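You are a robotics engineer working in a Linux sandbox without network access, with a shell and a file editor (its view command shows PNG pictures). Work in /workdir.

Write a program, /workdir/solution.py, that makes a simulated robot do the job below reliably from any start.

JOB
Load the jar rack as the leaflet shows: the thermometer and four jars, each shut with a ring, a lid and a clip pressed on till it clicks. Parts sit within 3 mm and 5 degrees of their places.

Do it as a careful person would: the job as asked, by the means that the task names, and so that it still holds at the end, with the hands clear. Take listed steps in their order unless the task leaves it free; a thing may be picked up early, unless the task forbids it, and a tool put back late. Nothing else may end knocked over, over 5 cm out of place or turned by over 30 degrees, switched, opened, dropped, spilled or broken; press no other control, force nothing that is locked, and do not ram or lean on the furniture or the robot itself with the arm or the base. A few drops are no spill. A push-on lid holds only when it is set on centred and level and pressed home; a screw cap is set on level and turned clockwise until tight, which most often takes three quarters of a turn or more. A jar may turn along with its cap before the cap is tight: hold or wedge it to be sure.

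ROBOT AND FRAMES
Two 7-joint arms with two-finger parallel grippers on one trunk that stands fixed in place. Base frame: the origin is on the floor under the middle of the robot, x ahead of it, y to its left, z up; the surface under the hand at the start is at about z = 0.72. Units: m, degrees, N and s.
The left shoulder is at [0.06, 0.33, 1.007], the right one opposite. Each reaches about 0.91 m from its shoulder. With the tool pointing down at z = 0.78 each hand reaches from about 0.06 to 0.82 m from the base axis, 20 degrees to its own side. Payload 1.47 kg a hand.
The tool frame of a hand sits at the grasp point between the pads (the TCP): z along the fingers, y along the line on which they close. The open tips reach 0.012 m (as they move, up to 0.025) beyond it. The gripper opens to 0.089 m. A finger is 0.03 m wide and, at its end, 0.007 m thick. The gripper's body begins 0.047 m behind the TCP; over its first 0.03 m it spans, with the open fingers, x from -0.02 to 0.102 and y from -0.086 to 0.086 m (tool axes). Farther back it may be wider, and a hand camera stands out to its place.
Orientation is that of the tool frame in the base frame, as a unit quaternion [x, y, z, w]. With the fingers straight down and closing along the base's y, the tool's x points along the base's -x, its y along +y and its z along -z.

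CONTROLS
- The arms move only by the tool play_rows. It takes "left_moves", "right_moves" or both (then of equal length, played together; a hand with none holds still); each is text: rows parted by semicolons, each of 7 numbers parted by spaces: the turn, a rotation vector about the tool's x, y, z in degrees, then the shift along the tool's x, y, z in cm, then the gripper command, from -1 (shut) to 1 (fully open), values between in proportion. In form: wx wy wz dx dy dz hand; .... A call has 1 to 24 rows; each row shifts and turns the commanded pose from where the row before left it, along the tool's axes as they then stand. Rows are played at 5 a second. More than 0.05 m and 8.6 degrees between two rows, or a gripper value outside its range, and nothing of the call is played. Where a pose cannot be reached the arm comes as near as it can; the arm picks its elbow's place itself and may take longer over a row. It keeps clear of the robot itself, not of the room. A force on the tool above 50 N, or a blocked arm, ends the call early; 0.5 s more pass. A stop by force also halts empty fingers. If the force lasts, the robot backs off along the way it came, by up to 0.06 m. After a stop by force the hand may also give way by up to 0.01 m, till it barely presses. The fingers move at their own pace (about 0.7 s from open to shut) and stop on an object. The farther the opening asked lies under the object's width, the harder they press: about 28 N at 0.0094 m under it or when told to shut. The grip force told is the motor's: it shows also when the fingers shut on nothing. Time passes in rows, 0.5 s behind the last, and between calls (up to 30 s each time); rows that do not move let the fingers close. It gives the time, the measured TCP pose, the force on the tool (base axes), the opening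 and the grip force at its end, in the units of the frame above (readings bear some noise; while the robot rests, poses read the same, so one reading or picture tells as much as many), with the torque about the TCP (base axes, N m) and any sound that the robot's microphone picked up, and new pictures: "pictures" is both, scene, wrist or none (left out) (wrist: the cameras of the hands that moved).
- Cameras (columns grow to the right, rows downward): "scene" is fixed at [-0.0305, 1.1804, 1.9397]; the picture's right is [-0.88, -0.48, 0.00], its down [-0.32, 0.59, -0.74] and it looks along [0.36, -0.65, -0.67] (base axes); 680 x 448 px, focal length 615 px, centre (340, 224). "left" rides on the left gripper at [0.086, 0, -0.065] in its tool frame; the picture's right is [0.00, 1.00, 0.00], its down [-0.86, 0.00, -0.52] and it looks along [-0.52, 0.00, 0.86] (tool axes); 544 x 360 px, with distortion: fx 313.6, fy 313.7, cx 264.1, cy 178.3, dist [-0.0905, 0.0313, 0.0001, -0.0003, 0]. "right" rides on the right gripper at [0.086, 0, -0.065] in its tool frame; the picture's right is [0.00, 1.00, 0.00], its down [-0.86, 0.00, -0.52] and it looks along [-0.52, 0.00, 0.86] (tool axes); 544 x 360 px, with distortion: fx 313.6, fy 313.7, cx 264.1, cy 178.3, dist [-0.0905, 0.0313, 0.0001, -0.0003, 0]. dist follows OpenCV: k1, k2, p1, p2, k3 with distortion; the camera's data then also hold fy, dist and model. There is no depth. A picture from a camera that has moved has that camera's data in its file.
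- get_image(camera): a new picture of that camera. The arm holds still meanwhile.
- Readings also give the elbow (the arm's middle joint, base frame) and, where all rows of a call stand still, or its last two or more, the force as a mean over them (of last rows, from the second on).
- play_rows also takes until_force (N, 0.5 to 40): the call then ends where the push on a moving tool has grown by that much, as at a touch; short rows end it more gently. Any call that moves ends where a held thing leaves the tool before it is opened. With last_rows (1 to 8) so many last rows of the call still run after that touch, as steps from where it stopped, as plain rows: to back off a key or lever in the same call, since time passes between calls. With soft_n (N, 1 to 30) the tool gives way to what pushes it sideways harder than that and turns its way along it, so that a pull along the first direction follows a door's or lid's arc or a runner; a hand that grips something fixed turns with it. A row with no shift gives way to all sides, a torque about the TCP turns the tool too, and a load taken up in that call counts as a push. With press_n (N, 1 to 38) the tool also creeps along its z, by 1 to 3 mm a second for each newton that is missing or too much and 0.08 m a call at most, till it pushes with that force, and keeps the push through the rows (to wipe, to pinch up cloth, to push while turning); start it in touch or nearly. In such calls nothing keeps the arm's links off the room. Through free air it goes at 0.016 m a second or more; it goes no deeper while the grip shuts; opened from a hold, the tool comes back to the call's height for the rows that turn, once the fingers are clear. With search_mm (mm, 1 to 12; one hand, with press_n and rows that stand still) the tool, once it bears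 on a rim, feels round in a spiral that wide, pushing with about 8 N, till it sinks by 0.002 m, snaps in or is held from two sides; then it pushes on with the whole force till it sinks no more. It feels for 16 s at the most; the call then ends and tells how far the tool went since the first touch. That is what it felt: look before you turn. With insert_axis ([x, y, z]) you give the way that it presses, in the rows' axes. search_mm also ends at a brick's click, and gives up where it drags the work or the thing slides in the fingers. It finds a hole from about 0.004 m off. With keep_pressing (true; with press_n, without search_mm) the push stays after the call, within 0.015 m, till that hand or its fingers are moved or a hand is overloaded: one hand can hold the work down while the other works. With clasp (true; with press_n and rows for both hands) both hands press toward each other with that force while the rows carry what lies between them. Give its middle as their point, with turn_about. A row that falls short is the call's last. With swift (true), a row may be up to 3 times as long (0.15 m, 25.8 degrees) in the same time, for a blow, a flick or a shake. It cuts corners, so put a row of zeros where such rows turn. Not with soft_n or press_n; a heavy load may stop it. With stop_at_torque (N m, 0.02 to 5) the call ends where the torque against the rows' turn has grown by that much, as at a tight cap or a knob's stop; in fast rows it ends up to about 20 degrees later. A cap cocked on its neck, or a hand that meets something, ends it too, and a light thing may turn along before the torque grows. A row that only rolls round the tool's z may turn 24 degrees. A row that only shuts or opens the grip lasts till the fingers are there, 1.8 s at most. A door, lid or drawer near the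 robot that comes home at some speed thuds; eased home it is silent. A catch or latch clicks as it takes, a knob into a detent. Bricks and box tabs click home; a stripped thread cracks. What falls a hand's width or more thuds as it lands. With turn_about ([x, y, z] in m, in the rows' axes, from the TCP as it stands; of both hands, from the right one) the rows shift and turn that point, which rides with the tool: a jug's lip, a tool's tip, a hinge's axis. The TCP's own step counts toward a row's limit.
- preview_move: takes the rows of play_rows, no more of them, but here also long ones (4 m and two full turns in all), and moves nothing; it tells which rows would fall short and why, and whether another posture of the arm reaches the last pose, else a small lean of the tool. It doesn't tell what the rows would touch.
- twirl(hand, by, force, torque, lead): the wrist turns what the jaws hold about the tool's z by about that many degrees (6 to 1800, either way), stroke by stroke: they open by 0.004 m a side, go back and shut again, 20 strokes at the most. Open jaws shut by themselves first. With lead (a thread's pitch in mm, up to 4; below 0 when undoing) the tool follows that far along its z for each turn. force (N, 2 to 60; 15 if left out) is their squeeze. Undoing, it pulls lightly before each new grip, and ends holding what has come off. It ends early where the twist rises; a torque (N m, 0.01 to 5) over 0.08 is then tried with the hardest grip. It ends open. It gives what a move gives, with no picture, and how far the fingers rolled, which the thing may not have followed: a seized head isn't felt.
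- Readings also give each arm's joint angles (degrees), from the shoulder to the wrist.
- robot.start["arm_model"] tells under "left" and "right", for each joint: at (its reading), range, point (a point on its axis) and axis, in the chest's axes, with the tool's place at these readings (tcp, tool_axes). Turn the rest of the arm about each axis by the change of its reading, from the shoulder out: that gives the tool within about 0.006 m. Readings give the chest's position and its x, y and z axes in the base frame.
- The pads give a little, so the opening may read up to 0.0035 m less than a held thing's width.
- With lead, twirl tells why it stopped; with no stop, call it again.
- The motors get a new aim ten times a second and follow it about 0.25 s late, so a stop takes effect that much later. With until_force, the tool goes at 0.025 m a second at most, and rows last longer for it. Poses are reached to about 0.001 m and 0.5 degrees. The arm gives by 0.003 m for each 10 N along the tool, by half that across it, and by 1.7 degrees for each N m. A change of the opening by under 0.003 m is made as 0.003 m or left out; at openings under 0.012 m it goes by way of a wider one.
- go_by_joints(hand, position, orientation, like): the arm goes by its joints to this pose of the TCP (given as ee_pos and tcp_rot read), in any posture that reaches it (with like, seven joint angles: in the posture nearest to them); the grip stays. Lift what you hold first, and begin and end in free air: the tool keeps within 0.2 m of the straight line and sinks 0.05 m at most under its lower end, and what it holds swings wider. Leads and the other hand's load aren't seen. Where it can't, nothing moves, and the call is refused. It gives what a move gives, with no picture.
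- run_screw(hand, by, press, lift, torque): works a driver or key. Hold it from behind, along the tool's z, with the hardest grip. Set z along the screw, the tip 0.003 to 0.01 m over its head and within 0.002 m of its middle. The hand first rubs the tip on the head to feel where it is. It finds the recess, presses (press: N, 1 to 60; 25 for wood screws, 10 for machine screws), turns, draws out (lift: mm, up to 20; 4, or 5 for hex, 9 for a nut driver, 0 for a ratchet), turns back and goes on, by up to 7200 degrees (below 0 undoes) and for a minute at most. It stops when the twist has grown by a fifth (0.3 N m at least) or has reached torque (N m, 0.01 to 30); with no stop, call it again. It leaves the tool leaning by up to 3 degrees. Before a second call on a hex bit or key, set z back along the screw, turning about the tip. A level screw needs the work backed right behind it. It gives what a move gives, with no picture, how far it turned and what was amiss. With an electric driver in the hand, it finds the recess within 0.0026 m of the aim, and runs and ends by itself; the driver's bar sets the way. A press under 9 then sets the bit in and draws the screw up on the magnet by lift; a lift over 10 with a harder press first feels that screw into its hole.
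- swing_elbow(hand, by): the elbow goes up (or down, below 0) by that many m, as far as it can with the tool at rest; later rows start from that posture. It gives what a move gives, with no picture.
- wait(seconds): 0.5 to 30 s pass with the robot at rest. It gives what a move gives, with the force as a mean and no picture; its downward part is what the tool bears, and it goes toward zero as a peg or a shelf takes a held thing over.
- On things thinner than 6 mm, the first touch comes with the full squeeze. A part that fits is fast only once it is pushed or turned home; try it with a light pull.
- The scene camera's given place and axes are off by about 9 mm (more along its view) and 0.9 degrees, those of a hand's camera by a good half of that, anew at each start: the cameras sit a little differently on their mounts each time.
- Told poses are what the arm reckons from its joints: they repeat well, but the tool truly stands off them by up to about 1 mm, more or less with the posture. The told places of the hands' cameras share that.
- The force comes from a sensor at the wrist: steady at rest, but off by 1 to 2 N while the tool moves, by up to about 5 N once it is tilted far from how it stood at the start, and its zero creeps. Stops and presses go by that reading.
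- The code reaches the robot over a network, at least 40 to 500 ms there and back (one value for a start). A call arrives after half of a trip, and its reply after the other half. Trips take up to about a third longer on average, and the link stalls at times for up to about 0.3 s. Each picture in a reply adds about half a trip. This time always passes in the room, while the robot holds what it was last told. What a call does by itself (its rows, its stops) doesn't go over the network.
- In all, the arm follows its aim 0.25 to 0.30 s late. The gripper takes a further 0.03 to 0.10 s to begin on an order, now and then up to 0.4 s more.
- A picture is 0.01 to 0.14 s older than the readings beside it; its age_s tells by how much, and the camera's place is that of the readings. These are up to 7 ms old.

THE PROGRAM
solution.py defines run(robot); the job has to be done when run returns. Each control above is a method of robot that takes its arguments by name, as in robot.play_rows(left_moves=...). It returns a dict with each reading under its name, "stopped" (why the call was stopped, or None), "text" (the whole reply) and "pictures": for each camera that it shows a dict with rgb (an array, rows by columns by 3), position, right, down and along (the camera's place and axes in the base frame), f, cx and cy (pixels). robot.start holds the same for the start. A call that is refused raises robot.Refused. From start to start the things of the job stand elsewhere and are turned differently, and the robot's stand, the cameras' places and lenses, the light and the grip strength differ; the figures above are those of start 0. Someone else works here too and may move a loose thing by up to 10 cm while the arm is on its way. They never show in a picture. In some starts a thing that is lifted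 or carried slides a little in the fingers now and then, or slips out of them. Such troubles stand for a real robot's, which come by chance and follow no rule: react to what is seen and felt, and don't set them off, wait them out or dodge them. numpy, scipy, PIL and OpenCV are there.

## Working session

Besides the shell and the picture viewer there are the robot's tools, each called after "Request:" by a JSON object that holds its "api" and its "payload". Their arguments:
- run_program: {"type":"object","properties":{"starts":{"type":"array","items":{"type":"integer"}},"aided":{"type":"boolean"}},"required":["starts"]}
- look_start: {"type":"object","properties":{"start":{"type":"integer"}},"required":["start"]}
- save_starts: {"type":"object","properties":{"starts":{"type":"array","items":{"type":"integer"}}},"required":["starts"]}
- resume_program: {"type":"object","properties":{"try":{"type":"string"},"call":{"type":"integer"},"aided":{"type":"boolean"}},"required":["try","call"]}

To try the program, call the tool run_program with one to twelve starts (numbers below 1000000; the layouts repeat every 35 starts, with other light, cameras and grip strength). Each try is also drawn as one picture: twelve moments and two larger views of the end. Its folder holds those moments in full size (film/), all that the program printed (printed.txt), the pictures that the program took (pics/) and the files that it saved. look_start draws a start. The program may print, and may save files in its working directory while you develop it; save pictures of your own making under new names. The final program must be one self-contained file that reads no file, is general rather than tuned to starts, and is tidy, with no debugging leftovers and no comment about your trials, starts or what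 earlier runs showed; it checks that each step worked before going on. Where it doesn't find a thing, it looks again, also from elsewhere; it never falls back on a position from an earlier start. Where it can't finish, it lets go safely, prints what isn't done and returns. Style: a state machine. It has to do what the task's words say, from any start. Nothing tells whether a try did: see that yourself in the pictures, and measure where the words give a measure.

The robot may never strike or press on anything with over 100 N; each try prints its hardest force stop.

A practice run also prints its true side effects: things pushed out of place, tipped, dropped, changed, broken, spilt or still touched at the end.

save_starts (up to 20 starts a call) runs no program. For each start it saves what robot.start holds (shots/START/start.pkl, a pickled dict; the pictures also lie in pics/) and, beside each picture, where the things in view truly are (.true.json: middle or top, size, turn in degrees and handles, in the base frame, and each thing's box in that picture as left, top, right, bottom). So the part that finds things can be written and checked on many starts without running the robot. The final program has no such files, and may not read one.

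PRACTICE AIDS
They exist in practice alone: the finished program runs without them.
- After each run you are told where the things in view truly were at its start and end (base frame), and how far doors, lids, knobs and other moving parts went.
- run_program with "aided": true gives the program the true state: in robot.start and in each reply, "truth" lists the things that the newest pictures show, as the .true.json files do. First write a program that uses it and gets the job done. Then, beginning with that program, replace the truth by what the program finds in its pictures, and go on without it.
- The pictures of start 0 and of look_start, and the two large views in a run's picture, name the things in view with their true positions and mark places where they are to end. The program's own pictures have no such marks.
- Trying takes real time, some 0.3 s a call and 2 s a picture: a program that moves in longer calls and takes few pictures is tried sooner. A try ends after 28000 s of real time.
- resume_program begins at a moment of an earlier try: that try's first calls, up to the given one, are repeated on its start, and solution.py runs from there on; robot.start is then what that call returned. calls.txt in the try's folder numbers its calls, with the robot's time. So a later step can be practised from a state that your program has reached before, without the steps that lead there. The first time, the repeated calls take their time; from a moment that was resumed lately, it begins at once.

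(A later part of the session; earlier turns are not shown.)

```bash
cd /workdir; cat src/g_job.py
```

```text
# ---------------------------------------------------------------- what is where

SEAT_HEIGHTS = {JAR: 0.049, RING: 0.0805, LID: 0.0897, CLIP: 0.091, THERMOMETER: 0.078}
TUBE = len(CUPS)
JAR_TOP = BOARD + 0.08


class Bench:
    """What is known of the table: the furniture, the loose parts, and the stack of parts on each seat of the rack.

    Hints are where parts may be. One with a score was glimpsed there; one without is a place to search round.
    Failures are poses of the tool that did not work out.
    """

    def __init__(self):
        self.furniture, self.loose, self.hints, self.failures = {}, [], [], []
        self.stacks, self.clicked = [[] for _ in range(TUBE + 1)], set()
        self.clutter, self.ends = TABLE + 0.28, np.array([-0.6, 0.6])

    @property
    def seated(self):
        return sum(self.stacks, [])

    @property
    def things(self):
        return [*self.furniture.values(), *self.loose, *self.seated]

    def others(self, thing):
        return [other for other in self.things if other is not thing]

    def ground(self, without=None):
        """The height map, with walls beyond the table's ends."""
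        walls = 2.0 * ((Ground.YS < self.ends[0]) | (Ground.YS > self.ends[1]))
        return Ground(self.clutter + walls, self.others(without) + [hint for hint in self.hints if hint.score])

    def airspace(self):
        """The ground for free moves: while jars are loose, one may have been put anywhere."""
        floor = JAR_TOP if self.furniture and self.due is JAR else TABLE
        return Ground(np.clip(self.ground().height, floor, TABLE + 0.28))

    def missing(self, kind):
        return kind.count - sum(thing.kind is kind for thing in self.things)

    def on_rack(self, thing):
        return apart(thing.place, self.furniture[RACK].place) < 0.1

    def suspect(self, kind, place):
        self.hints.insert(0, Thing(kind, pose(np.eye(3), (*place[:2], BOARD))))

    def doubt(self, thing):
        """Asks for a close look at a thing's place, and then for a search round it."""
        self.suspect(thing.kind, thing.place)
        self.hints.insert(0, Thing(thing.kind, thing.frame, thing.kind.sure))

    def weed(self):
        """Drops the hints that known parts account for."""
        self.hints = [hint for hint in self.hints if self.missing(hint.kind) and not (
            hint.score and any(np.linalg.norm(hint.place - thing.place) < 0.02 for thing in self.loose))]

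    def seat_frame(self, kind, seat):
        """Where a part belongs. The rack's x is kept on the side of its square that lies nearest to the base's y."""
        rack, stack = self.furniture[RACK].frame, self.stacks[seat]
        middle = apply(rack, np.c_[np.r_[CUPS, [[0, 0]]] / 1000, np.zeros(TUBE + 1)])[seat]
        if stack:
            middle = stack[-1 if kind is CLIP else 0].place
        return pose(rack[:3, :3], (*middle[:2], TABLE + SEAT_HEIGHTS[kind]))

    def bearer(self, seat):
        """What the next part on a seat comes to lie on; None for no seat."""
        return None if seat is None else [self.furniture[RACK], *self.stacks[seat]][-1]

    def open_seats(self, kind):
        level, seats = (0, [TUBE]) if kind is THERMOMETER else (PARTS.index(kind), range(TUBE))
        return {seat: self.seat_frame(kind, seat) for seat in seats if len(self.stacks[seat]) == level}

    @property
    def holder(self):
        """Where the thermometer stands on its board."""
        return self.furniture[JAR_BOARD].frame @ pose(np.eye(3), np.r_[HOLDER / 1000, SEAT_HEIGHTS[THERMOMETER]])

    def likely(self, kind, place=0 * Z, reach=np.inf):
        """The poses near a place that are made for a kind of part."""
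        frames = [*self.open_seats(kind).values()] + [self.holder] * (kind is THERMOMETER)
        return [frame for frame in frames if apart(place_of(frame), place) < reach]

    @property
    def due(self):
        """The kind of part whose turn it is."""
        return next((kind for kind in PARTS if self.open_seats(kind)), None)

    @property
    def unpressed(self):
        """The seats on which a clip stands that has not clicked yet."""
        return [seat for seat, stack in enumerate(self.stacks)
                if stack and stack[-1].kind is CLIP and seat not in self.clicked]

    @property
    def undone(self):
        done = [part.kind for part in self.seated if part.kind is not CLIP] + [CLIP] * len(self.clicked)
        return [kind.name for kind in PARTS if done.count(kind) < kind.count]

    def adopt(self, thing, views):
        """Notes a part that was found: as seated if it lies on an open seat, or else as loose."""
        for seat, frame in self.open_seats(thing.kind).items():
            if np.linalg.norm(thing.place - place_of(frame)) < 0.01:
                seated = lies_at(thing.kind, frame, views, self.things)
                if seated:
                    return self.stacks[seat].append(seated)
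        return self.loose.append(thing)

    def move_rack(self, frame):
        rack = self.furniture[RACK]
        frame = nearest_turn(frame, 90, rack.frame[:3, 0])
        for thing in self.seated:
            thing.frame = frame @ np.linalg.inv(rack.frame) @ thing.frame
        rack.frame = frame


# ---------------------------------------------------------------- moving and looking

TOUCH, PUSH = 4.0, 42.0
SURVEY_SPOTS = (((0.52, 0.33, 1.21), (0.62, 0.28, TABLE), 0), ((0.76, 0.33, 1.20), (0.68, 0.28, TABLE), 0),
                ((0.66, 0.06, 1.20), (0.69, 0.08, TABLE), -15))
NEAR_SPOTS = (((0.50, 0.40, 1.20), (0.34, 0.36, TABLE), 0), ((0.46, 0.08, 1.20), (0.33, 0.10, TABLE), 0))


def nearest_turn(frame, step, heading):
    """The frame, turned about its z by the multiple of a step that brings its x nearest to a heading."""
    return max(frame @ pose(headings(step), 0 * Z), key=lambda option: option[:3, 0] @ heading)


def hovering(tool):
    return shifted(backed_off(tool), (HOVER - 0.02) * Z)


def eased(need):
    """The least amounts along a way that meet each need and change gently."""
    steps = np.arange(len(need))
    return np.maximum(need - 0.02 * np.abs(steps - steps[:, None]), 0).max(1)[:, None]


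class Body:
    """Both arms with their cameras. One works while the other is parked; the load is posed in the tool's frame."""

    def __init__(self, robot, bench):
        self.robot, self.bench = robot, bench
        self.arms = [Arm(robot, side) for side in ("left", "right")]
        self.lenses = {arm: Lens(robot.start["pictures"][arm.side]) for arm in self.arms}
        self.parked = set()
        self.load = None

    def play(self, arm, *goals, **options):
        """As Arm.play, but a stop is trouble, unless it is the touch that was asked for."""
        stopped = arm.play(goals, **options)
        if stopped and "left the tool" in stopped and self.load:
            self.lose_load(arm)
        if stopped and "until_force" not in options:
            arm.play(arm.trail, step=0.02)
            raise (OutOfReach if stopped == "out of reach" else Trouble)(f"a move was {stopped}")
        return bool(stopped)

    def lose_load(self, arm):
        kind, self.load = self.load.kind, None
        self.bench.suspect(kind, place_of(arm.measured))
        raise Trouble(f"the {kind.name} slipped out of the fingers")

    def check_load(self, arm, view, hold):
        """Measures the load anew. Where the fingers' opening cannot tell that it is there, the picture has to."""
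        load = self.load = measure_load(self.load, view, hold)
        unfelt = load.kind is RING or hold.width < 7
        if arm.read("finger_gap") < hold.width / 1000 - 0.007 or unfelt and load.score < 0.6 * load.kind.sure:
            self.lose_load(arm)
        return load

    def has_room(self, arm, tool, hold):
        ground = self.bench.ground()
        return (ground.room_to_grip(shifted(tool, 0.004 * Z)[None], hold.width / 1000, SLACKS[-1])[0] > 0
                and np.isfinite(ground.strain(arm, shifted(tool, 0.04 * Z)[None])[1][0]))

    def carried(self, tool):
        return [Thing(self.load.kind, tool @ self.load.frame)] if self.load else []

    def bulk(self, arm):
        """Points all over the hand and its load, with the room that they need in free moves."""
        points = [part[0] for part in hand_cloud(arm.gap, 0.0)]
        points += [apply(load.frame, load.kind.shape.skin) for load in self.carried(np.eye(4))]
        return np.concatenate(points), 0.02, 0.018

    def park(self, arm):
        if arm not in self.parked:
            self.reach(arm, arm.tool_at(raised(-18 * DEG, 10 * DEG)))
            self.parked.add(arm)

    def travel(self, arm, goal, *onward):
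        """Parks the other arm and goes to a pose. If that is out of reach, so are the poses that were to follow."""
        for other in self.arms:
            if other is not arm:
                self.park(other)
        self.parked.discard(arm)
        try:
            self.reach(arm, goal)
        except OutOfReach:
            self.bench.failures += [goal, *onward]
            raise

    def reach(self, arm, goal):
        """Takes the tool to a pose. A poor posture of the arm is put right; with a load, only if it has to be."""
        with suppress(OutOfReach):
            if self.load or not arm.wound_up:
                self.sweep(arm, goal)
                if self.load or not arm.wound_up:
                    return
        self.unwind(arm)
        self.sweep(arm, goal)

    def unwind(self, arm):
        """With the upper arm about upright, the joints can turn back while the hand hardly moves."""
        q = arm.solve(arm.aim[None])[0][0]
        swing, roll = np.clip(q[0], -10 * DEG, 60 * DEG), np.clip(q[6], -2, 2)
        with suppress(OutOfReach):
            self.sweep(arm, arm.tool_at(raised(swing, 2 * DEG, roll)))
        arm.jump(raised(swing, 10 * DEG, roll))

    def sweep(self, arm, goal):
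        """Takes the tool to a pose, high enough over everything on the way and within the table's ends."""
        way, bulk = arm.route(goal), self.bulk(arm)
        for side, end in zip((-1, 1), self.bench.ends):
            out = np.max(side * apply(way, bulk[0])[..., 1], 1)
            way = shifted(way, -side * eased(out - max(side * end, out[0], out[-1])) * Y)
        lift = eased(-self.bench.airspace().clearance(way, [bulk])) * (len(way) > 2)
        self.play(arm, *shifted(way, lift * Z)[int(lift[0, 0] < 0.002):], goal, step=0.048, rest=1)
        droop = arm.forward(arm.solve(goal[None])[0])[1][0, 3, 2] - arm.read("elbow")[2]
        if droop > 0.03:
            arm.reading = self.robot.swing_elbow(hand=arm.side, by=float(droop))

    def regard(self, arm, tool, thing=None):
        """A picture from over a pose; from a little aside, if the load or something else would hide the thing."""
        offsets = grid(around(0.06, 0.03), around(0.06, 0.03), [0])
        tools, cost = shifted(hovering(tool), offsets), np.linalg.norm(offsets, axis=1)
        if thing:
            ground, others = self.bench.ground(), self.bench.others(thing)
            shown = np.array([exposure(thing, Outlook(self.lenses[arm], place, arm.gap), others + self.carried(place))
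                              for place in tools])
            fits = np.isfinite(ground.strain(arm, tools)[1]) & (ground.clearance(tools, [self.bulk(arm)]) > 0)
            cost = 2.5 * cost - np.minimum(shown / (shown.max() + 1), 0.75) + np.where(fits, 0, 1 + 100 * cost)
        self.travel(arm, tools[np.argmin(cost)], tool)
        return self.look(arm)

    def look(self, arm):
        picture = self.robot.get_image(camera=arm.side)["pictures"][arm.side]
        return View(picture, self.lenses[arm], float(arm.read("finger_gap")))

    def look_at(self, point, distance, count=2, arms=None):
        """Pictures of a point from well apart, by the arm that gets there most easily."""
        compass = np.arange(0, 360, 30) * DEG
        heading, bearing, rise, farther = grid(compass, compass, np.radians((48, 60, 72, 88)), (0, 0.1)).T
        ways = np.c_[np.cos(rise) * np.cos(bearing), np.cos(rise) * np.sin(bearing), np.sin(rise)]
        tools = tool_for_view(point + (distance + farther[:, None]) * ways, point, heading)
        ground, airspace = self.bench.ground(), self.bench.airspace()
        sight = point + 0.01 * Z + np.arange(0.05, distance, 0.01)[:, None] * ways[:, None]
        cost = 0.1 * np.sum(ground.under(sight, 0.009) > sight[..., 2], 1) + np.abs(rise - 60 * DEG)
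        cost += 1 + tools[:, 2, 2] + 12 * farther + 9 * tried(tools, self.bench.failures)
        cloud = [(part[0], 0.02, 0.015) for part in hand_cloud(FULL_GAP, 0.0)]
        cost[np.minimum(ground.clearance(tools, cloud), airspace.clearance(tools, cloud)) < 0] = np.inf
        options = {arm: ground.strain(arm, tools) for arm in arms or self.arms}
        arm = min(options, key=lambda arm: np.sort(cost + options[arm][1])[8] + 0.3 * (arm in self.parked))
        (q, strain), views = options[arm], []
        for _ in range(count):
            total = cost + strain + 0.4 * np.abs(q - arm.joints).max(1)
            if not np.isfinite(total.min()):
                break
            self.travel(arm, tools[np.argmin(total)])
            views.append(self.look(arm))
            alike = ways @ ways[np.argmin(total)]
            cost = np.where(alike < np.cos(15 * DEG), cost + 4 * ramp(alike, np.cos(50 * DEG), 1), np.inf)
        return views

    def lower(self, arm, desired, view, beyond=0.0):
        """Goes down to a pose as seen in the view, and beyond it, till a touch.

        Returns whether there was a touch, and the height that is left over the pose.
        """
        goal = pose(arm.aim[:3, :3] @ view.tool[:3, :3].T @ desired[:3, :3], place_of(desired + arm.aim - view.tool))
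        entry = backed_off(goal)
        self.play(arm, shifted(entry, (arm.aim[2, 3] - entry[2, 3]) * Z), rest=1)
        sag = arm.aim[2, 3] - arm.measured[2, 3]
        creep = [backed_off(goal, by) for by in spaced(-beyond, 0.006, 0.002)[::-1]]
        touched = self.play(arm, entry, *creep, step=0.01, until_force=TOUCH)
        return touched, arm.measured[2, 3] + sag - goal[2, 3]

    def rise(self, arm):
        self.play(arm, backed_off(arm.aim), hovering(arm.aim), step=0.015, rest=1)

    def open_round(self, arm, tool, width):
        """Opens the fingers round a thing as widely as is handy and as there is room for."""
        ground = self.bench.ground()
        slack = next((slack for slack in SLACKS if ground.room_to_grip(tool[None], width, slack)[0] > 0), SLACKS[-1])
        arm.play(gap=width + 2 * slack, rest=1)

    def let_go(self, arm):
        self.load = None
        self.open_round(arm, arm.aim, round(float(arm.read("finger_gap")), 3))
        self.rise(arm)
        arm.play(gap=FULL_GAP, rest=1)

    def grip(self, arm, kind, width):
        if kind is RING:
            self.pinch_lightly(arm, width)
        else:
            arm.play(gap=max(width - 0.0095, 0), rest=2)
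        if not -0.006 < arm.read("finger_gap") - width < 0.004:
< truncated lines 314-389 >
...     if not bench.furniture:
                arm.play(gap=0.03, rest=2)
                close_ups[arm] = [views[arm][-1], body.look(arm)]
                arm.play(gap=FULL_GAP)
                learn_table(lens, views[arm])
                find_mount(lens, close_ups[arm])
        high, furniture = sum(views.values(), []), {}
        for kind in FURNITURE:
            found = bench.furniture and track(bench.furniture[kind], high, bench.things)
            if not found or found.score < kind.sure:
                found = max(found or Thing(kind, None), find_furniture(kind, high, furniture.values()), key=score_of)
            if found.score < kind.sure * (1 if self.surveys == 1 else 0.7):
                return self.survey
            furniture[kind] = found
        if bench.furniture:
            bench.move_rack(furniture.pop(RACK).frame)
        else:
            furniture[RACK].frame = nearest_turn(furniture[RACK].frame, 90, Y)
        bench.furniture.update(furniture)
        bench.loose, bench.hints, bench.clutter = [], [], TABLE + 0.15
        bench.ends = table_ends(high) + (-0.02, 0.02)
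        for arm in reversed(close_ups):
            around_rack = body.look_at(bench.furniture[RACK].place, 0.33, 3, [arm])
            calibrate(body.lenses[arm], close_ups[arm], views[arm] + around_rack,
                      [bench.furniture[kind] for kind in (RACK, JAR_BOARD, LID_BOARD)])
        return partial(self.sort_out, high)

    def sort_out(self, views):
        """Takes what is plain to see for known, and notes the rest for a closer look."""
        bench = self.bench
        area = np.array([(0.29 if self.surveys == 1 else 0.17, 0.95), bench.ends + (0.06, -0.06)])
        for kind in filter(bench.missing, PARTS):
            planes = Planes(views, area.mean(1), np.ptp(area, axis=1) / 2)
            found = find_parts(kind, planes, kind.lying, bench.things, bench.likely(kind))
            for thing in found[:2 * kind.count + 1]:
                plain = kind.spins and tilt_of(thing.frame) < 0.01 and thing.score > 1.3 * kind.sure
                if plain and bench.missing(kind) and not bench.on_rack(thing):
                    bench.loose.append(thing)
                else:
                    bench.hints.append(thing)
        bench.hints.append(Thing(THERMOMETER, bench.holder, THERMOMETER.sure))
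        bench.weed()
        bench.clutter = find_clutter(views, bench.things + bench.hints)
        return self.choose

    def choose(self):
        """Picks the next part (first one that lies loose on the rack), its grip and its way; or else, where to look."""
        bench, kind = self.bench, self.bench.due
        bench.weed()
        if kind is None or self.troubles >= self.MOST_TROUBLES or self.moves >= self.MOST_MOVES:
            return self.finish
        if self.streak >= 4:
            return self.survey
        if bench.unpressed:
            return partial(self.press_home, bench.unpressed[0])
        hint = next((hint for hint in bench.hints if hint.kind is kind), None)
        if hint:
            return partial(self.inspect, hint)
        things = [thing for thing in bench.loose if thing.kind is kind]
        things = list(filter(bench.on_rack, things)) or things
        self.move = things and plan_move(things, bench.open_seats(kind), self.body.arms, bench.ground, bench.failures)
        if self.move:
            self.moves += 1
            return self.grasp
        if things and bench.hints:
            return partial(self.inspect, bench.hints[0])
        return self.comb if bench.missing(kind) and (kind, self.surveys) not in self.combed else self.survey

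    def comb(self):
        """Lays out a search from close by, starting at the board that the missing kind came on."""
        bench, kind = self.bench, self.bench.due
        self.combed.add((kind, self.surveys))
        home = bench.furniture[LID_BOARD if kind in (LID, CLIP) else JAR_BOARD].frame
        spots = apply(home, grid((-0.09, 0.09), (-0.13, 0.08), [0]))
        if self.surveys > 1:
            spots = np.r_[spots, grid((0.3, 0.55, 0.8), around(0.5, 0.25), [0]), [bench.furniture[RACK].place]]
        for spot in sorted(spots, key=lambda spot: -apart(spot, apply(home, -0.1 * Y[None])[0])):
            bench.suspect(kind, spot)
        return self.choose

    def inspect(self, hint):
        """Takes a close look at a part that was glimpsed, and notes it if it is there."""
        bench, kind = self.bench, hint.kind
        if not hint.score:
            return partial(self.search, hint)
        views = self.body.look_at(hint.place, 0.2)
        bench.hints.remove(hint)
        likely = bench.likely(kind, hint.place, 0.03) + [hint.frame]
        found = views and find_parts(kind, Planes(views, hint.place, (0.03, 0.03)), kind.lying, bench.things, likely)
        if found:
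            thing = refit(kind, found[0].frame, views, bench.things, tips=[0] if kind.spins else TIPS)
            if thing.score > kind.sure * (1 if kind.spins or self.combed else 1.3):
                bench.adopt(thing, views)
        return self.choose

    def search(self, hint, reach=0.15):
        """Looks round a place where a part may be, and on the rack if that is near."""
        bench, kind, rack = self.bench, hint.kind, self.bench.furniture[RACK].place
        views = self.body.look_at(hint.place, 0.27)
        bench.hints.remove(hint)
        if views:
            likely = bench.likely(kind, hint.place, reach)
            found = find_parts(kind, Planes(views, hint.place, (reach, reach)), kind.lying, bench.things, likely)
            if apart(hint.place, rack) < reach:
                found += find_parts(kind, Planes(views, rack, (0.11, 0.11)), kind.caught, bench.things)
            bench.hints[:0] = sorted(found, key=score_of, reverse=True)[:bench.missing(kind) + 1]
        return self.choose

    def grasp(self):
        """Looks at the part from just above, goes down round it and lifts it."""
        body, bench, move = self.body, self.bench, self.move
        arm, kind, width = move.arm, move.thing.kind, move.hold.width / 1000
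        view = body.regard(arm, move.source @ move.grip, move.thing)
        bench.loose.remove(move.thing)
        bench.suspect(kind, move.thing.place)
        seen = track(Thing(kind, move.source), [view], bench.things)
        if seen.score < 0.7 * kind.sure or apart(seen.place, move.thing.place) > 0.006:
            bench.failures.append(move.source @ move.grip)
            raise Trouble(f"the {kind.name} is not where it was")
        move.source = spun_like(seen, move.source)
        tool = move.source @ move.grip
        bench.failures.append(tool)
        body.open_round(arm, tool, width)
        tight = bench.ground().room_to_grip(tool[None], width, SLACKS[-1])[0] < 0.002
        touched, left = body.lower(arm, tool, view, beyond=0.005 * tight)
        if left > 0.003:
            raise Trouble(f"the fingers met something on their way down to the {kind.name}")
        if touched or tight:
            body.play(arm, backed_off(arm.aim, tip_depth(width) - tip_depth(arm.gap) + 0.0007 if touched else -left))
        body.grip(arm, kind, width)
        body.load = Thing(kind, np.linalg.inv(move.grip))
        body.rise(arm)
        bench.failures.pop()
        return self.hand_over if move.target is None else self.carry

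    def hand_over(self):
        """Turns a lid the right way up: the other hand takes it from its far side, and then sets it down."""
        body, move = self.body, self.move
        giver, taker = sorted(body.arms, key=lambda arm: arm is not move.arm)
        offer, grip = plan_hand_over(body.load, giver, taker, self.bench.ground())
        body.travel(giver, offer)
        body.parked.clear()
        lid = offer @ body.load.frame
        body.reach(taker, lid @ shifted(grip, HOVER * Z))
        view = body.look(taker)
        seen = narrow(LID, lid[None], [view], 0.006, looseness(LID) * (1, 1, 1, 0.2, 0.2, 0.2))
        if seen.score < 0.7 * LID.sure:
            raise Trouble("the lid is not to be seen in the other hand")
        tool = shifted(lid @ grip, seen.place - place_of(lid) + place_of(taker.aim - view.tool))
        body.play(taker, tool @ pose(np.eye(3), -0.04 * Z), rest=1)
        body.play(taker, tool, step=0.005, until_force=TOUCH)
        body.grip(taker, LID, move.hold.width / 1000)
        body.load, move.arm = Thing(LID, np.linalg.inv(grip)), taker
        giver.play(gap=FULL_GAP, rest=2)
        body.play(giver, giver.aim @ pose(np.eye(3), -0.1 * Z), step=0.02)
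        return self.recover

    def carry(self, tries=2):
        """Brings the part over its place, and measures both there till the way down is known."""
        body, move = self.body, self.move
        arm, kind = move.arm, move.thing.kind
        tool = tool_for_load(body.load, shifted(move.target, kind.drop * Z), move.target @ move.grip)
        for _ in range(4):
            view = body.regard(arm, tool, self.bench.bearer(move.seat))
            load = body.check_load(arm, view, move.hold)
            if move.seat is not None:
                self.measure_seat(move.seat, view)
                seat = nearest_turn(self.bench.seat_frame(kind, move.seat), 180, move.target[:3, 0])
                move.target = spun_like(Thing(kind, seat), move.target)
            former, tool = tool, tool_for_load(load, shifted(move.target, kind.drop * Z), tool)
            if apart(place_of(tool), place_of(former)) < 0.005 and angle_between(tool, former) < 4 * DEG:
                return partial(self.put, tool, view, tries)
            if angle_between(tool, move.target @ move.grip) > 6 * DEG and not body.has_room(arm, tool, move.hold):
                raise Trouble(f"the {kind.name} has turned in the fingers")
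        raise Trouble(f"the {kind.name} keeps shifting in the fingers")

    def measure_seat(self, seat, view):
        bench, load = self.bench, self.body.load
        things = bench.things + self.body.carried(view.tool)
        seen = track(bench.furniture[RACK], [view], things)
        if seen.score > (0.8 if bench.stacks[seat] else 0.45) * RACK.sure:
            bench.move_rack(seen.frame)
        elif not bench.stacks[seat]:
            self.streak += 4
            raise Trouble("the rack is not where it was")
        stack = bench.stacks[seat]
        for thing in stack[-2 if load.kind is LID else -1:]:
            seen, sight = track(thing, [view], things, 0.003), unit(view.eye - thing.place)
            unsure = ramp(sight[2], np.sin(30 * DEG), np.sin(12 * DEG)) * sight * (1, 1, 0)
            frame = shifted(seen.frame, unsure * (sight @ (thing.place - seen.place)))
            if seen.score > 0.6 * thing.kind.sure and apart(place_of(frame), thing.place) < 0.005:
                thing.frame = frame
            elif thing is stack[-1]:
                bench.failures.append(self.move.target @ self.move.grip)
                bench.doubt(stack.pop())
                raise Trouble(f"the {thing.kind.name} is not to be seen on its seat")

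    def put(self, tool, view, tries):
        """Sets the part down till it bears, presses a clip home, and lets go."""
        body, bench, move = self.body, self.bench, self.move
        arm, kind = move.arm, move.thing.kind
        arm.clicks, seats = 0, move.seat is not None
        touched, left = body.lower(arm, tool, view, beyond=0.0 if kind.drop else 0.008)
        if left > kind.leeway and seats and kind is not RING:
            left = body.coax(arm, left)
        if (left > (kind.leeway if seats else 0.011) or not (touched or kind.drop)) and not arm.clicks:
            body.rise(arm)
            if tries > 1:
                return partial(self.carry, tries - 1)
            bench.failures.append(tool)
            raise Trouble(f"the {kind.name} did not go home")
        if seats and kind is CLIP:
            body.press(arm, PUSH)
            if arm.clicks:
                bench.clicked.add(move.seat)
        bench.hints.pop(0)
        bench.suspect(kind, place_of(move.target))
        body.let_go(arm)
        return self.verify

    def verify(self):
        """Looks whether the part lies as it was set down."""
        bench, move = self.bench, self.move
        kind, release = move.thing.kind, shifted(move.arm.aim, place_of(move.arm.aim - hovering(move.arm.aim)))
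        view = self.body.regard(move.arm, release, Thing(kind, move.target))
        thing = lies_at(kind, move.target, [view], bench.things, 0.01 if move.seat is None else 0.004)
        bench.hints.pop(0)
        if not thing and move.seat not in bench.clicked:
            bench.doubt(Thing(kind, move.target))
            raise Trouble(f"the {kind.name} does not lie as it should")
        (bench.loose if move.seat is None else bench.stacks[move.seat]).append(thing or Thing(kind, move.target))
        self.streak = 0
        return self.choose

    def press_home(self, seat):
        """Pushes with the shut finger tips on a clip that takes more force than a grip can pass on."""
        body, bench = self.body, self.bench
        clip = bench.stacks[seat][-1]
        arm, tool = plan_press(clip, body.arms, bench.ground(clip), bench.failures)
        view = body.regard(arm, tool, clip)
        seen = track(clip, [view], bench.things)
        if seen.score < 0.7 * CLIP.sure or apart(seen.place, clip.place) > 0.005:
            bench.doubt(bench.stacks[seat].pop())
            raise Trouble("the clip no longer stands on its lid")
        arm.clicks = 0
        arm.play(gap=0, rest=2)
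        if body.lower(arm, shifted(tool, seen.place - clip.place), view, beyond=0.006)[0]:
            body.press(arm, PUSH)
        body.rise(arm)
        arm.play(gap=FULL_GAP)
        if not arm.clicks:
            bench.loose.append(bench.stacks[seat].pop())
            raise Trouble("the clip did not click")
        bench.clicked.add(seat)
        return self.choose

    def recover(self):
        """Sets down what the hand holds, at the worst right where it is, and gets clear."""
        body, bench, move = self.body, self.bench, self.move
        if body.load:
            load = body.check_load(move.arm, body.look(move.arm), move.hold)
            tool = plan_set_down(load, move, bench.ground(), bench.failures) if self.streak < 9 else None
            if tool is None:
                body.play(move.arm, shifted(move.arm.aim, (TABLE - move.arm.aim[2, 3]) * Z), until_force=TOUCH)
            else:
                bench.failures.append(tool)
                body.lower(move.arm, tool, body.regard(move.arm, tool), beyond=0.025)
                bench.failures.pop()
            bench.suspect(body.load.kind, place_of(move.arm.aim))
        for arm in body.arms:
            if arm.gap < FULL_GAP:
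                body.let_go(arm)
        return self.choose if bench.furniture else self.survey

    def finish(self):
        for arm in self.body.arms:
            self.body.park(arm)


def run(robot):
    Job(robot).run()
```

```bash
cd /workdir; sed -n 310,392p src/g_job.py; cat src/b_arm.py
```

```text
            self.pinch_lightly(arm, width)
        else:
            arm.play(gap=max(width - 0.0095, 0), rest=2)
        if not -0.006 < arm.read("finger_gap") - width < 0.004:
            raise Trouble(f"the fingers did not close on the {kind.name}")

    @staticmethod
    def pinch_lightly(arm, width):
        """Feels for the opening at which the pads just hold a rubber ring; a harder grip squeezes it out."""
        gap = width - 0.002
        for attempt in range(14):
            arm.play(gap=gap, rest=2)
            force = arm.read("grip_force")
            if 0.25 < force < 0.85:
                return
            arm.play(gap=gap + 0.006)
            gap += min((force - 0.5) / 3000, 0.0003 if attempt else 0.002) if force > 0.5 else -0.00015
        raise Trouble("no light grip on the ring")

    @staticmethod
    def press(arm, force):
        """Pushes down harder and harder, yielding sideways, till something clicks or gives way; then eases off.

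        Returns how far the tool sank.
        """
        aim, start, rest = arm.aim, place_of(arm.measured), arm.read("ft_force")
        for _ in range(16):
            push = arm.read("ft_force") - rest
            if arm.clicks or np.linalg.norm(push) > force or start[2] - arm.measured[2, 3] > 0.004:
                break
            if arm.play([shifted(arm.aim, push * (1, 1, 0) / 3000 - min(force / 4000, 0.004) * Z)], step=0.002):
                break
        arm.play([shifted(aim, place_of(arm.measured) - start)], step=0.005, rest=1)
        return start[2] - arm.measured[2, 3]

    def coax(self, arm, left):
        """Lets a load that bears on a chamfer find its way in. Returns the height that is left then."""
        level = arm.measured[2, 3] - left
        if self.press(arm, 9) > 0.002:
            self.play(arm, shifted(arm.aim, (level - 0.007 - arm.measured[2, 3]) * Z), step=0.002, until_force=TOUCH)
        return arm.measured[2, 3] - level


# ---------------------------------------------------------------- the state machine

class Job:
    """Each state is a method that returns the next one. A refusal, or a fit that lacks data, is trouble too."""
    MOST_TROUBLES, MOST_MOVES, MOST_SURVEYS = 40, 70, 7

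    def __init__(self, robot):
        self.bench = Bench()
        self.body = Body(robot, self.bench)
        self.move, self.combed = None, set()
        self.troubles = self.streak = self.moves = self.surveys = 0

    def run(self):
        state = self.survey
        while state:
            try:
                state = state()
            except (Trouble, self.body.robot.Refused, ValueError, IndexError) as trouble:
                print(f"Trouble: {trouble}.")
                self.troubles, self.streak = self.troubles + 1, self.streak + 1
                state = self.recover if self.troubles < self.MOST_TROUBLES + 5 else None
        print(f"Not done: {', '.join(self.bench.undone)}." if self.bench.undone else "The rack is loaded.")

    def survey(self):
        """Looks over the table from high up. Repeats look from a little elsewhere, and at the near edge too."""
        body, bench = self.body, self.bench
        if self.surveys == self.MOST_SURVEYS:
            return self.finish
        aside = 0.03 * (self.surveys % 4) * np.array([-1, (-1) ** self.surveys, 0])
        self.surveys, self.streak = self.surveys + 1, 0
        views, close_ups = {arm: [] for arm in body.arms}, {}
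        for arm, lens in body.lenses.items():
            mirror = np.array([1, arm.outward, 1])
            for eye, target, heading in NEAR_SPOTS * bool(bench.furniture) + SURVEY_SPOTS:
                body.travel(arm, tool_for_view(eye * mirror + aside, target * mirror, heading * arm.outward * DEG))
                views[arm].append(body.look(arm))
            if not bench.furniture:
                arm.play(gap=0.03, rest=2)
                close_ups[arm] = [views[arm][-1], body.look(arm)]
                arm.play(gap=FULL_GAP)

# ---------------------------------------------------------------- the arms

FULL_GAP = 0.0889
CAMERA_MOUNT = pose(Rotation.from_matrix(np.array(
    [[0, 1, 0], [-0.8552, 0, -0.5183], [-0.5183, 0, 0.8552]]).T).as_matrix(), [0.086, 0, -0.065])
WRIST = pose(np.eye(3), [0, 0, -0.25])
FINGERS_DOWN = np.diag([1.0, -1.0, -1.0])


def tip_depth(gap):
    """How far the finger tips reach beyond the TCP; they swing on 55 mm links."""
    return np.sqrt(0.055 ** 2 - (0.0355 - (FULL_GAP - gap) / 2) ** 2) - 0.030


def raised(swing, lean, roll=0.0):
    """Joint angles with the hand high and pointing down, and the upper arm at a small lean."""
    return np.array([swing, lean, 0, 97 * DEG - lean, 0, 83 * DEG, roll])


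class Arm:
    """One arm: its kinematics, and the pose and opening that it was last told."""

    def __init__(self, robot, side):
        self.robot, self.side, self.reading = robot, side, robot.start
        model = robot.start["arm_model"][side]
        origin, chest = np.array(robot.start["chest position"]), np.array(robot.start["chest axes"])
        self.at, self.limits = np.radians(model["at"]), np.radians(model["range"])
        self.points = origin + np.array(model["point"]) @ chest
        self.axes = unit(np.array(model["axis"]) @ chest)
        self.tool = pose(Rotation.from_matrix((np.array(model["tool_axes"]) @ chest).T).as_matrix(),
                         origin + np.array(model["tcp"]) @ chest)
        self.skews = np.cross(np.eye(3)[None], self.axes[:, None])
        self.shoulder = self.points[0]
        self.outward = np.sign(self.shoulder[1])
        self.aim = self.measured
        self.gap, self.clicks, self.trail = FULL_GAP, 0, []

    def read(self, name):
        return np.array(self.reading[f"{self.side}_{name}"])

    @property
    def measured(self):
        return pose(Rotation.from_quat(self.read("tcp_rot")).as_matrix(), self.read("ee_pos"))

    @property
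    def joints(self):
        return np.radians(self.read("joint angles"))

    @property
    def wound_up(self):
        """Whether rows have let the joints drift round against each other, or have flipped the wrist."""
        q = self.joints
        return (abs(q[2]) > 80 * DEG or abs(q[4]) > (70 if q[5] < 0 and self.aim[2, 2] < -0.2 else 120) * DEG
                or np.abs(q[:, None] - self.limits).min() < 8 * DEG)

    def tool_at(self, q):
        return self.forward(q[None])[0][0]

    def forward(self, q):
        """Tool poses, joint places and joint axes for rows of joint angles."""
        change = q - self.at
        rot, shift = np.tile(np.eye(3), (len(q), 1, 1)), np.zeros((len(q), 3))
        points, axes = [], []
        for i, skew in enumerate(self.skews):
            points.append(rot @ self.points[i] + shift)
            axes.append(rot @ self.axes[i])
            angle = change[:, i, None, None]
            rot = rot @ (np.eye(3) + np.sin(angle) * skew + (1 - np.cos(angle)) * (skew @ skew))
            shift = points[-1] - rot @ self.points[i]
        return pose(rot, shift) @ self.tool, np.stack(points, 1), np.stack(axes, 1)

    def solve(self, tools):
        """Elbow-up joint angles for tool poses, and how much each strains the arm (inf: no way)."""
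        way = place_of(tools @ WRIST) - self.shoulder
        q = np.tile([0, 0.4, 0, 1.8, 0, 0.9, 0], (len(tools), 1))
        q[:, 0] = np.arctan2(way[:, 1], way[:, 0]) * self.axes[0, 2]
        now, _, axes = self.forward(q)
        q[:, 6] = spin_of(np.linalg.inv(now) @ tools) * np.sign(dot(axes[:, 6], now[:, :3, 2]))
        for pull in np.geomspace(0.05, 0.001, 18):
            now, points, axes = self.forward(q)
            error = np.c_[place_of(tools) - place_of(now),
                          0.3 * rotvec(tools[:, :3, :3] @ np.swapaxes(now[:, :3, :3], 1, 2))]
            slope = np.concatenate([np.cross(axes, place_of(now)[:, None] - points), 0.3 * axes], 2)
            rest = pull ** 2 * np.array([0, 0, 1, 0, 0.15, 0, 0])
            normal = slope @ np.swapaxes(slope, 1, 2) + np.diag(rest + 2e-4)
            step = np.linalg.solve(normal, slope @ error[..., None] - (rest * q)[..., None])[..., 0]
            q += step * np.minimum(1, 0.5 / np.maximum(np.abs(step).max(1, keepdims=True), 1e-9))
            q[:, 3] = np.maximum(q[:, 3], 35 * DEG)
        q[:, 6] = wrapped(q[:, 6])
        room = np.minimum(q - self.limits[:, 0], self.limits[:, 1] - q).min(1)
        stretch = np.linalg.norm(points[:, 4] - self.shoulder, axis=1)
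        strain = (np.clip((stretch - 0.60) / 0.03, 0, None) ** 2 + np.clip(1 - room / 0.6, 0, None) ** 2
                  + 0.5 * q[:, 2] ** 2 + 0.3 * q[:, 4] ** 2 + ramp(q[:, 5], 0.4, 0))
        good = (np.linalg.norm(error, axis=1) < 0.001) & (room > 12 * DEG) & (stretch < 0.640)
        clear_of_other_arm = apart(points[:, 4], self.shoulder * (1, -1, 1)) > 0.2
        return q, np.where(good & clear_of_other_arm, strain, np.inf)

    def route(self, goal):
        """Poses on the way to a goal. The wrist goes straight, and the tool turns about the vertical whichever
        way round the joints allow, so that what is upright at both ends stays upright between them.
        To and from a level tool the joints turn evenly instead, which keeps the wrist from flipping."""
        tools = self.forward(np.linspace(self.joints, self.solve(goal[None])[0][0], 30))[0]
        if max(self.aim[2, 2], goal[2, 2]) > -0.1 and angle_between(self.aim, goal) > 45 * DEG:
            return tools
        swept = rotvec(tools[1:, :3, :3] @ np.swapaxes(tools[:-1, :3, :3], 1, 2))[:, 2].sum()
        change = goal[:3, :3] @ self.aim[:3, :3].T
        spin = swept + wrapped(spin_of(change) - swept)
        lean = rotvec(turn(Z, -spin) @ change)
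        angle, distance = np.hypot(spin, np.linalg.norm(lean)), np.linalg.norm(place_of(goal - self.aim))
        share = np.linspace(0, 1, 2 + int(max(angle / (7.5 * DEG), distance / 0.03)))
        wrists = np.linspace(place_of(self.aim @ WRIST), place_of(goal @ WRIST), len(share))
        return pose(turn(Z, share * spin) @ turn(lean, share) @ self.aim[:3, :3], wrists) @ np.linalg.inv(WRIST)

    def play(self, goals=(), gap=None, step=0.04, rest=0, **options):
        """Takes the tool through the poses in straight lines. Returns why it stopped, or None.

        After a stop, the trail holds the last poses on the way, latest first.
        """
        self.gap = self.gap if gap is None else gap
        grip = np.clip(2 * self.gap / FULL_GAP - 1, -1, 1)
        path = [self.aim]
        for goal in goals:
            first = path[-1]
            shift, twist = place_of(goal) - place_of(first), rotvec(first[:3, :3].T @ goal[:3, :3])
            count = int(np.ceil(max(np.linalg.norm(shift) / step, np.linalg.norm(twist) / (8 * DEG), 1e-6)))
            path += [pose(first[:3, :3] @ turn(twist, part), place_of(first) + part * shift)
                     for part in np.arange(1, count + 1) / count]
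        path += [path[-1]] * (rest if len(goals) else max(rest, 1))
        for first in range(0, len(path) - 1, 24):
            part = path[first:first + 25]
            rows = [np.linalg.inv(a) @ b for a, b in zip(part, part[1:])]
            text = ";".join(" ".join(f"{v:.4f}" for v in [*rotvec(row[:3, :3]) / DEG, *100 * place_of(row), grip])
                            for row in rows)
            self.reading = self.robot.play_rows(**{self.side + "_moves": text}, pictures="none", **options)
            self.clicks += "snap" in self.reading["text"]
            stopped = self.reading["stopped"] or ("out of reach" in self.reading["text"] and "out of reach")
            if stopped:
                self.aim = self.measured
                reached = first + np.argmin(np.linalg.norm((part - self.aim)[:, :3] * (0.2, 0.2, 0.2, 1), axis=(1, 2)))
                self.trail = path[:max(reached, 1)][::-1][:2]
                return stopped
            self.aim = part[-1]
        return None

    def jump(self, q, splits=2):
        """Goes to a posture by the joints; where the robot finds no way, by way of the posture halfway there."""
        tool = self.tool_at(q)
        try:
            self.reading = self.robot.go_by_joints(
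                hand=self.side, position=place_of(tool).tolist(), like=np.degrees(q).tolist(),
                orientation=Rotation.from_matrix(tool[:3, :3]).as_quat().tolist())
        except self.robot.Refused as refusal:
            if not splits:
                raise Trouble(f"the {self.side} arm can't get there: {refusal}") from None
            self.jump((self.joints + q) / 2, splits - 1)
            self.jump(q, splits - 1)
        self.aim = self.measured if self.reading["stopped"] else tool
        if self.reading["stopped"]:
            raise Trouble(f"the {self.side} arm was stopped: {self.reading['stopped']}")


def tool_for_view(eye, target, heading):
    """Tool poses that put the hand camera at eye, facing target, its picture's top toward heading."""
    along = unit(target - eye)
    right = turn(Z, heading) @ -Y
    right = unit(right - along * np.sum(right * along, -1, keepdims=True))
    return pose(np.stack([right, np.cross(along, right), along], -1), eye) @ np.linalg.inv(CAMERA_MOUNT)
```

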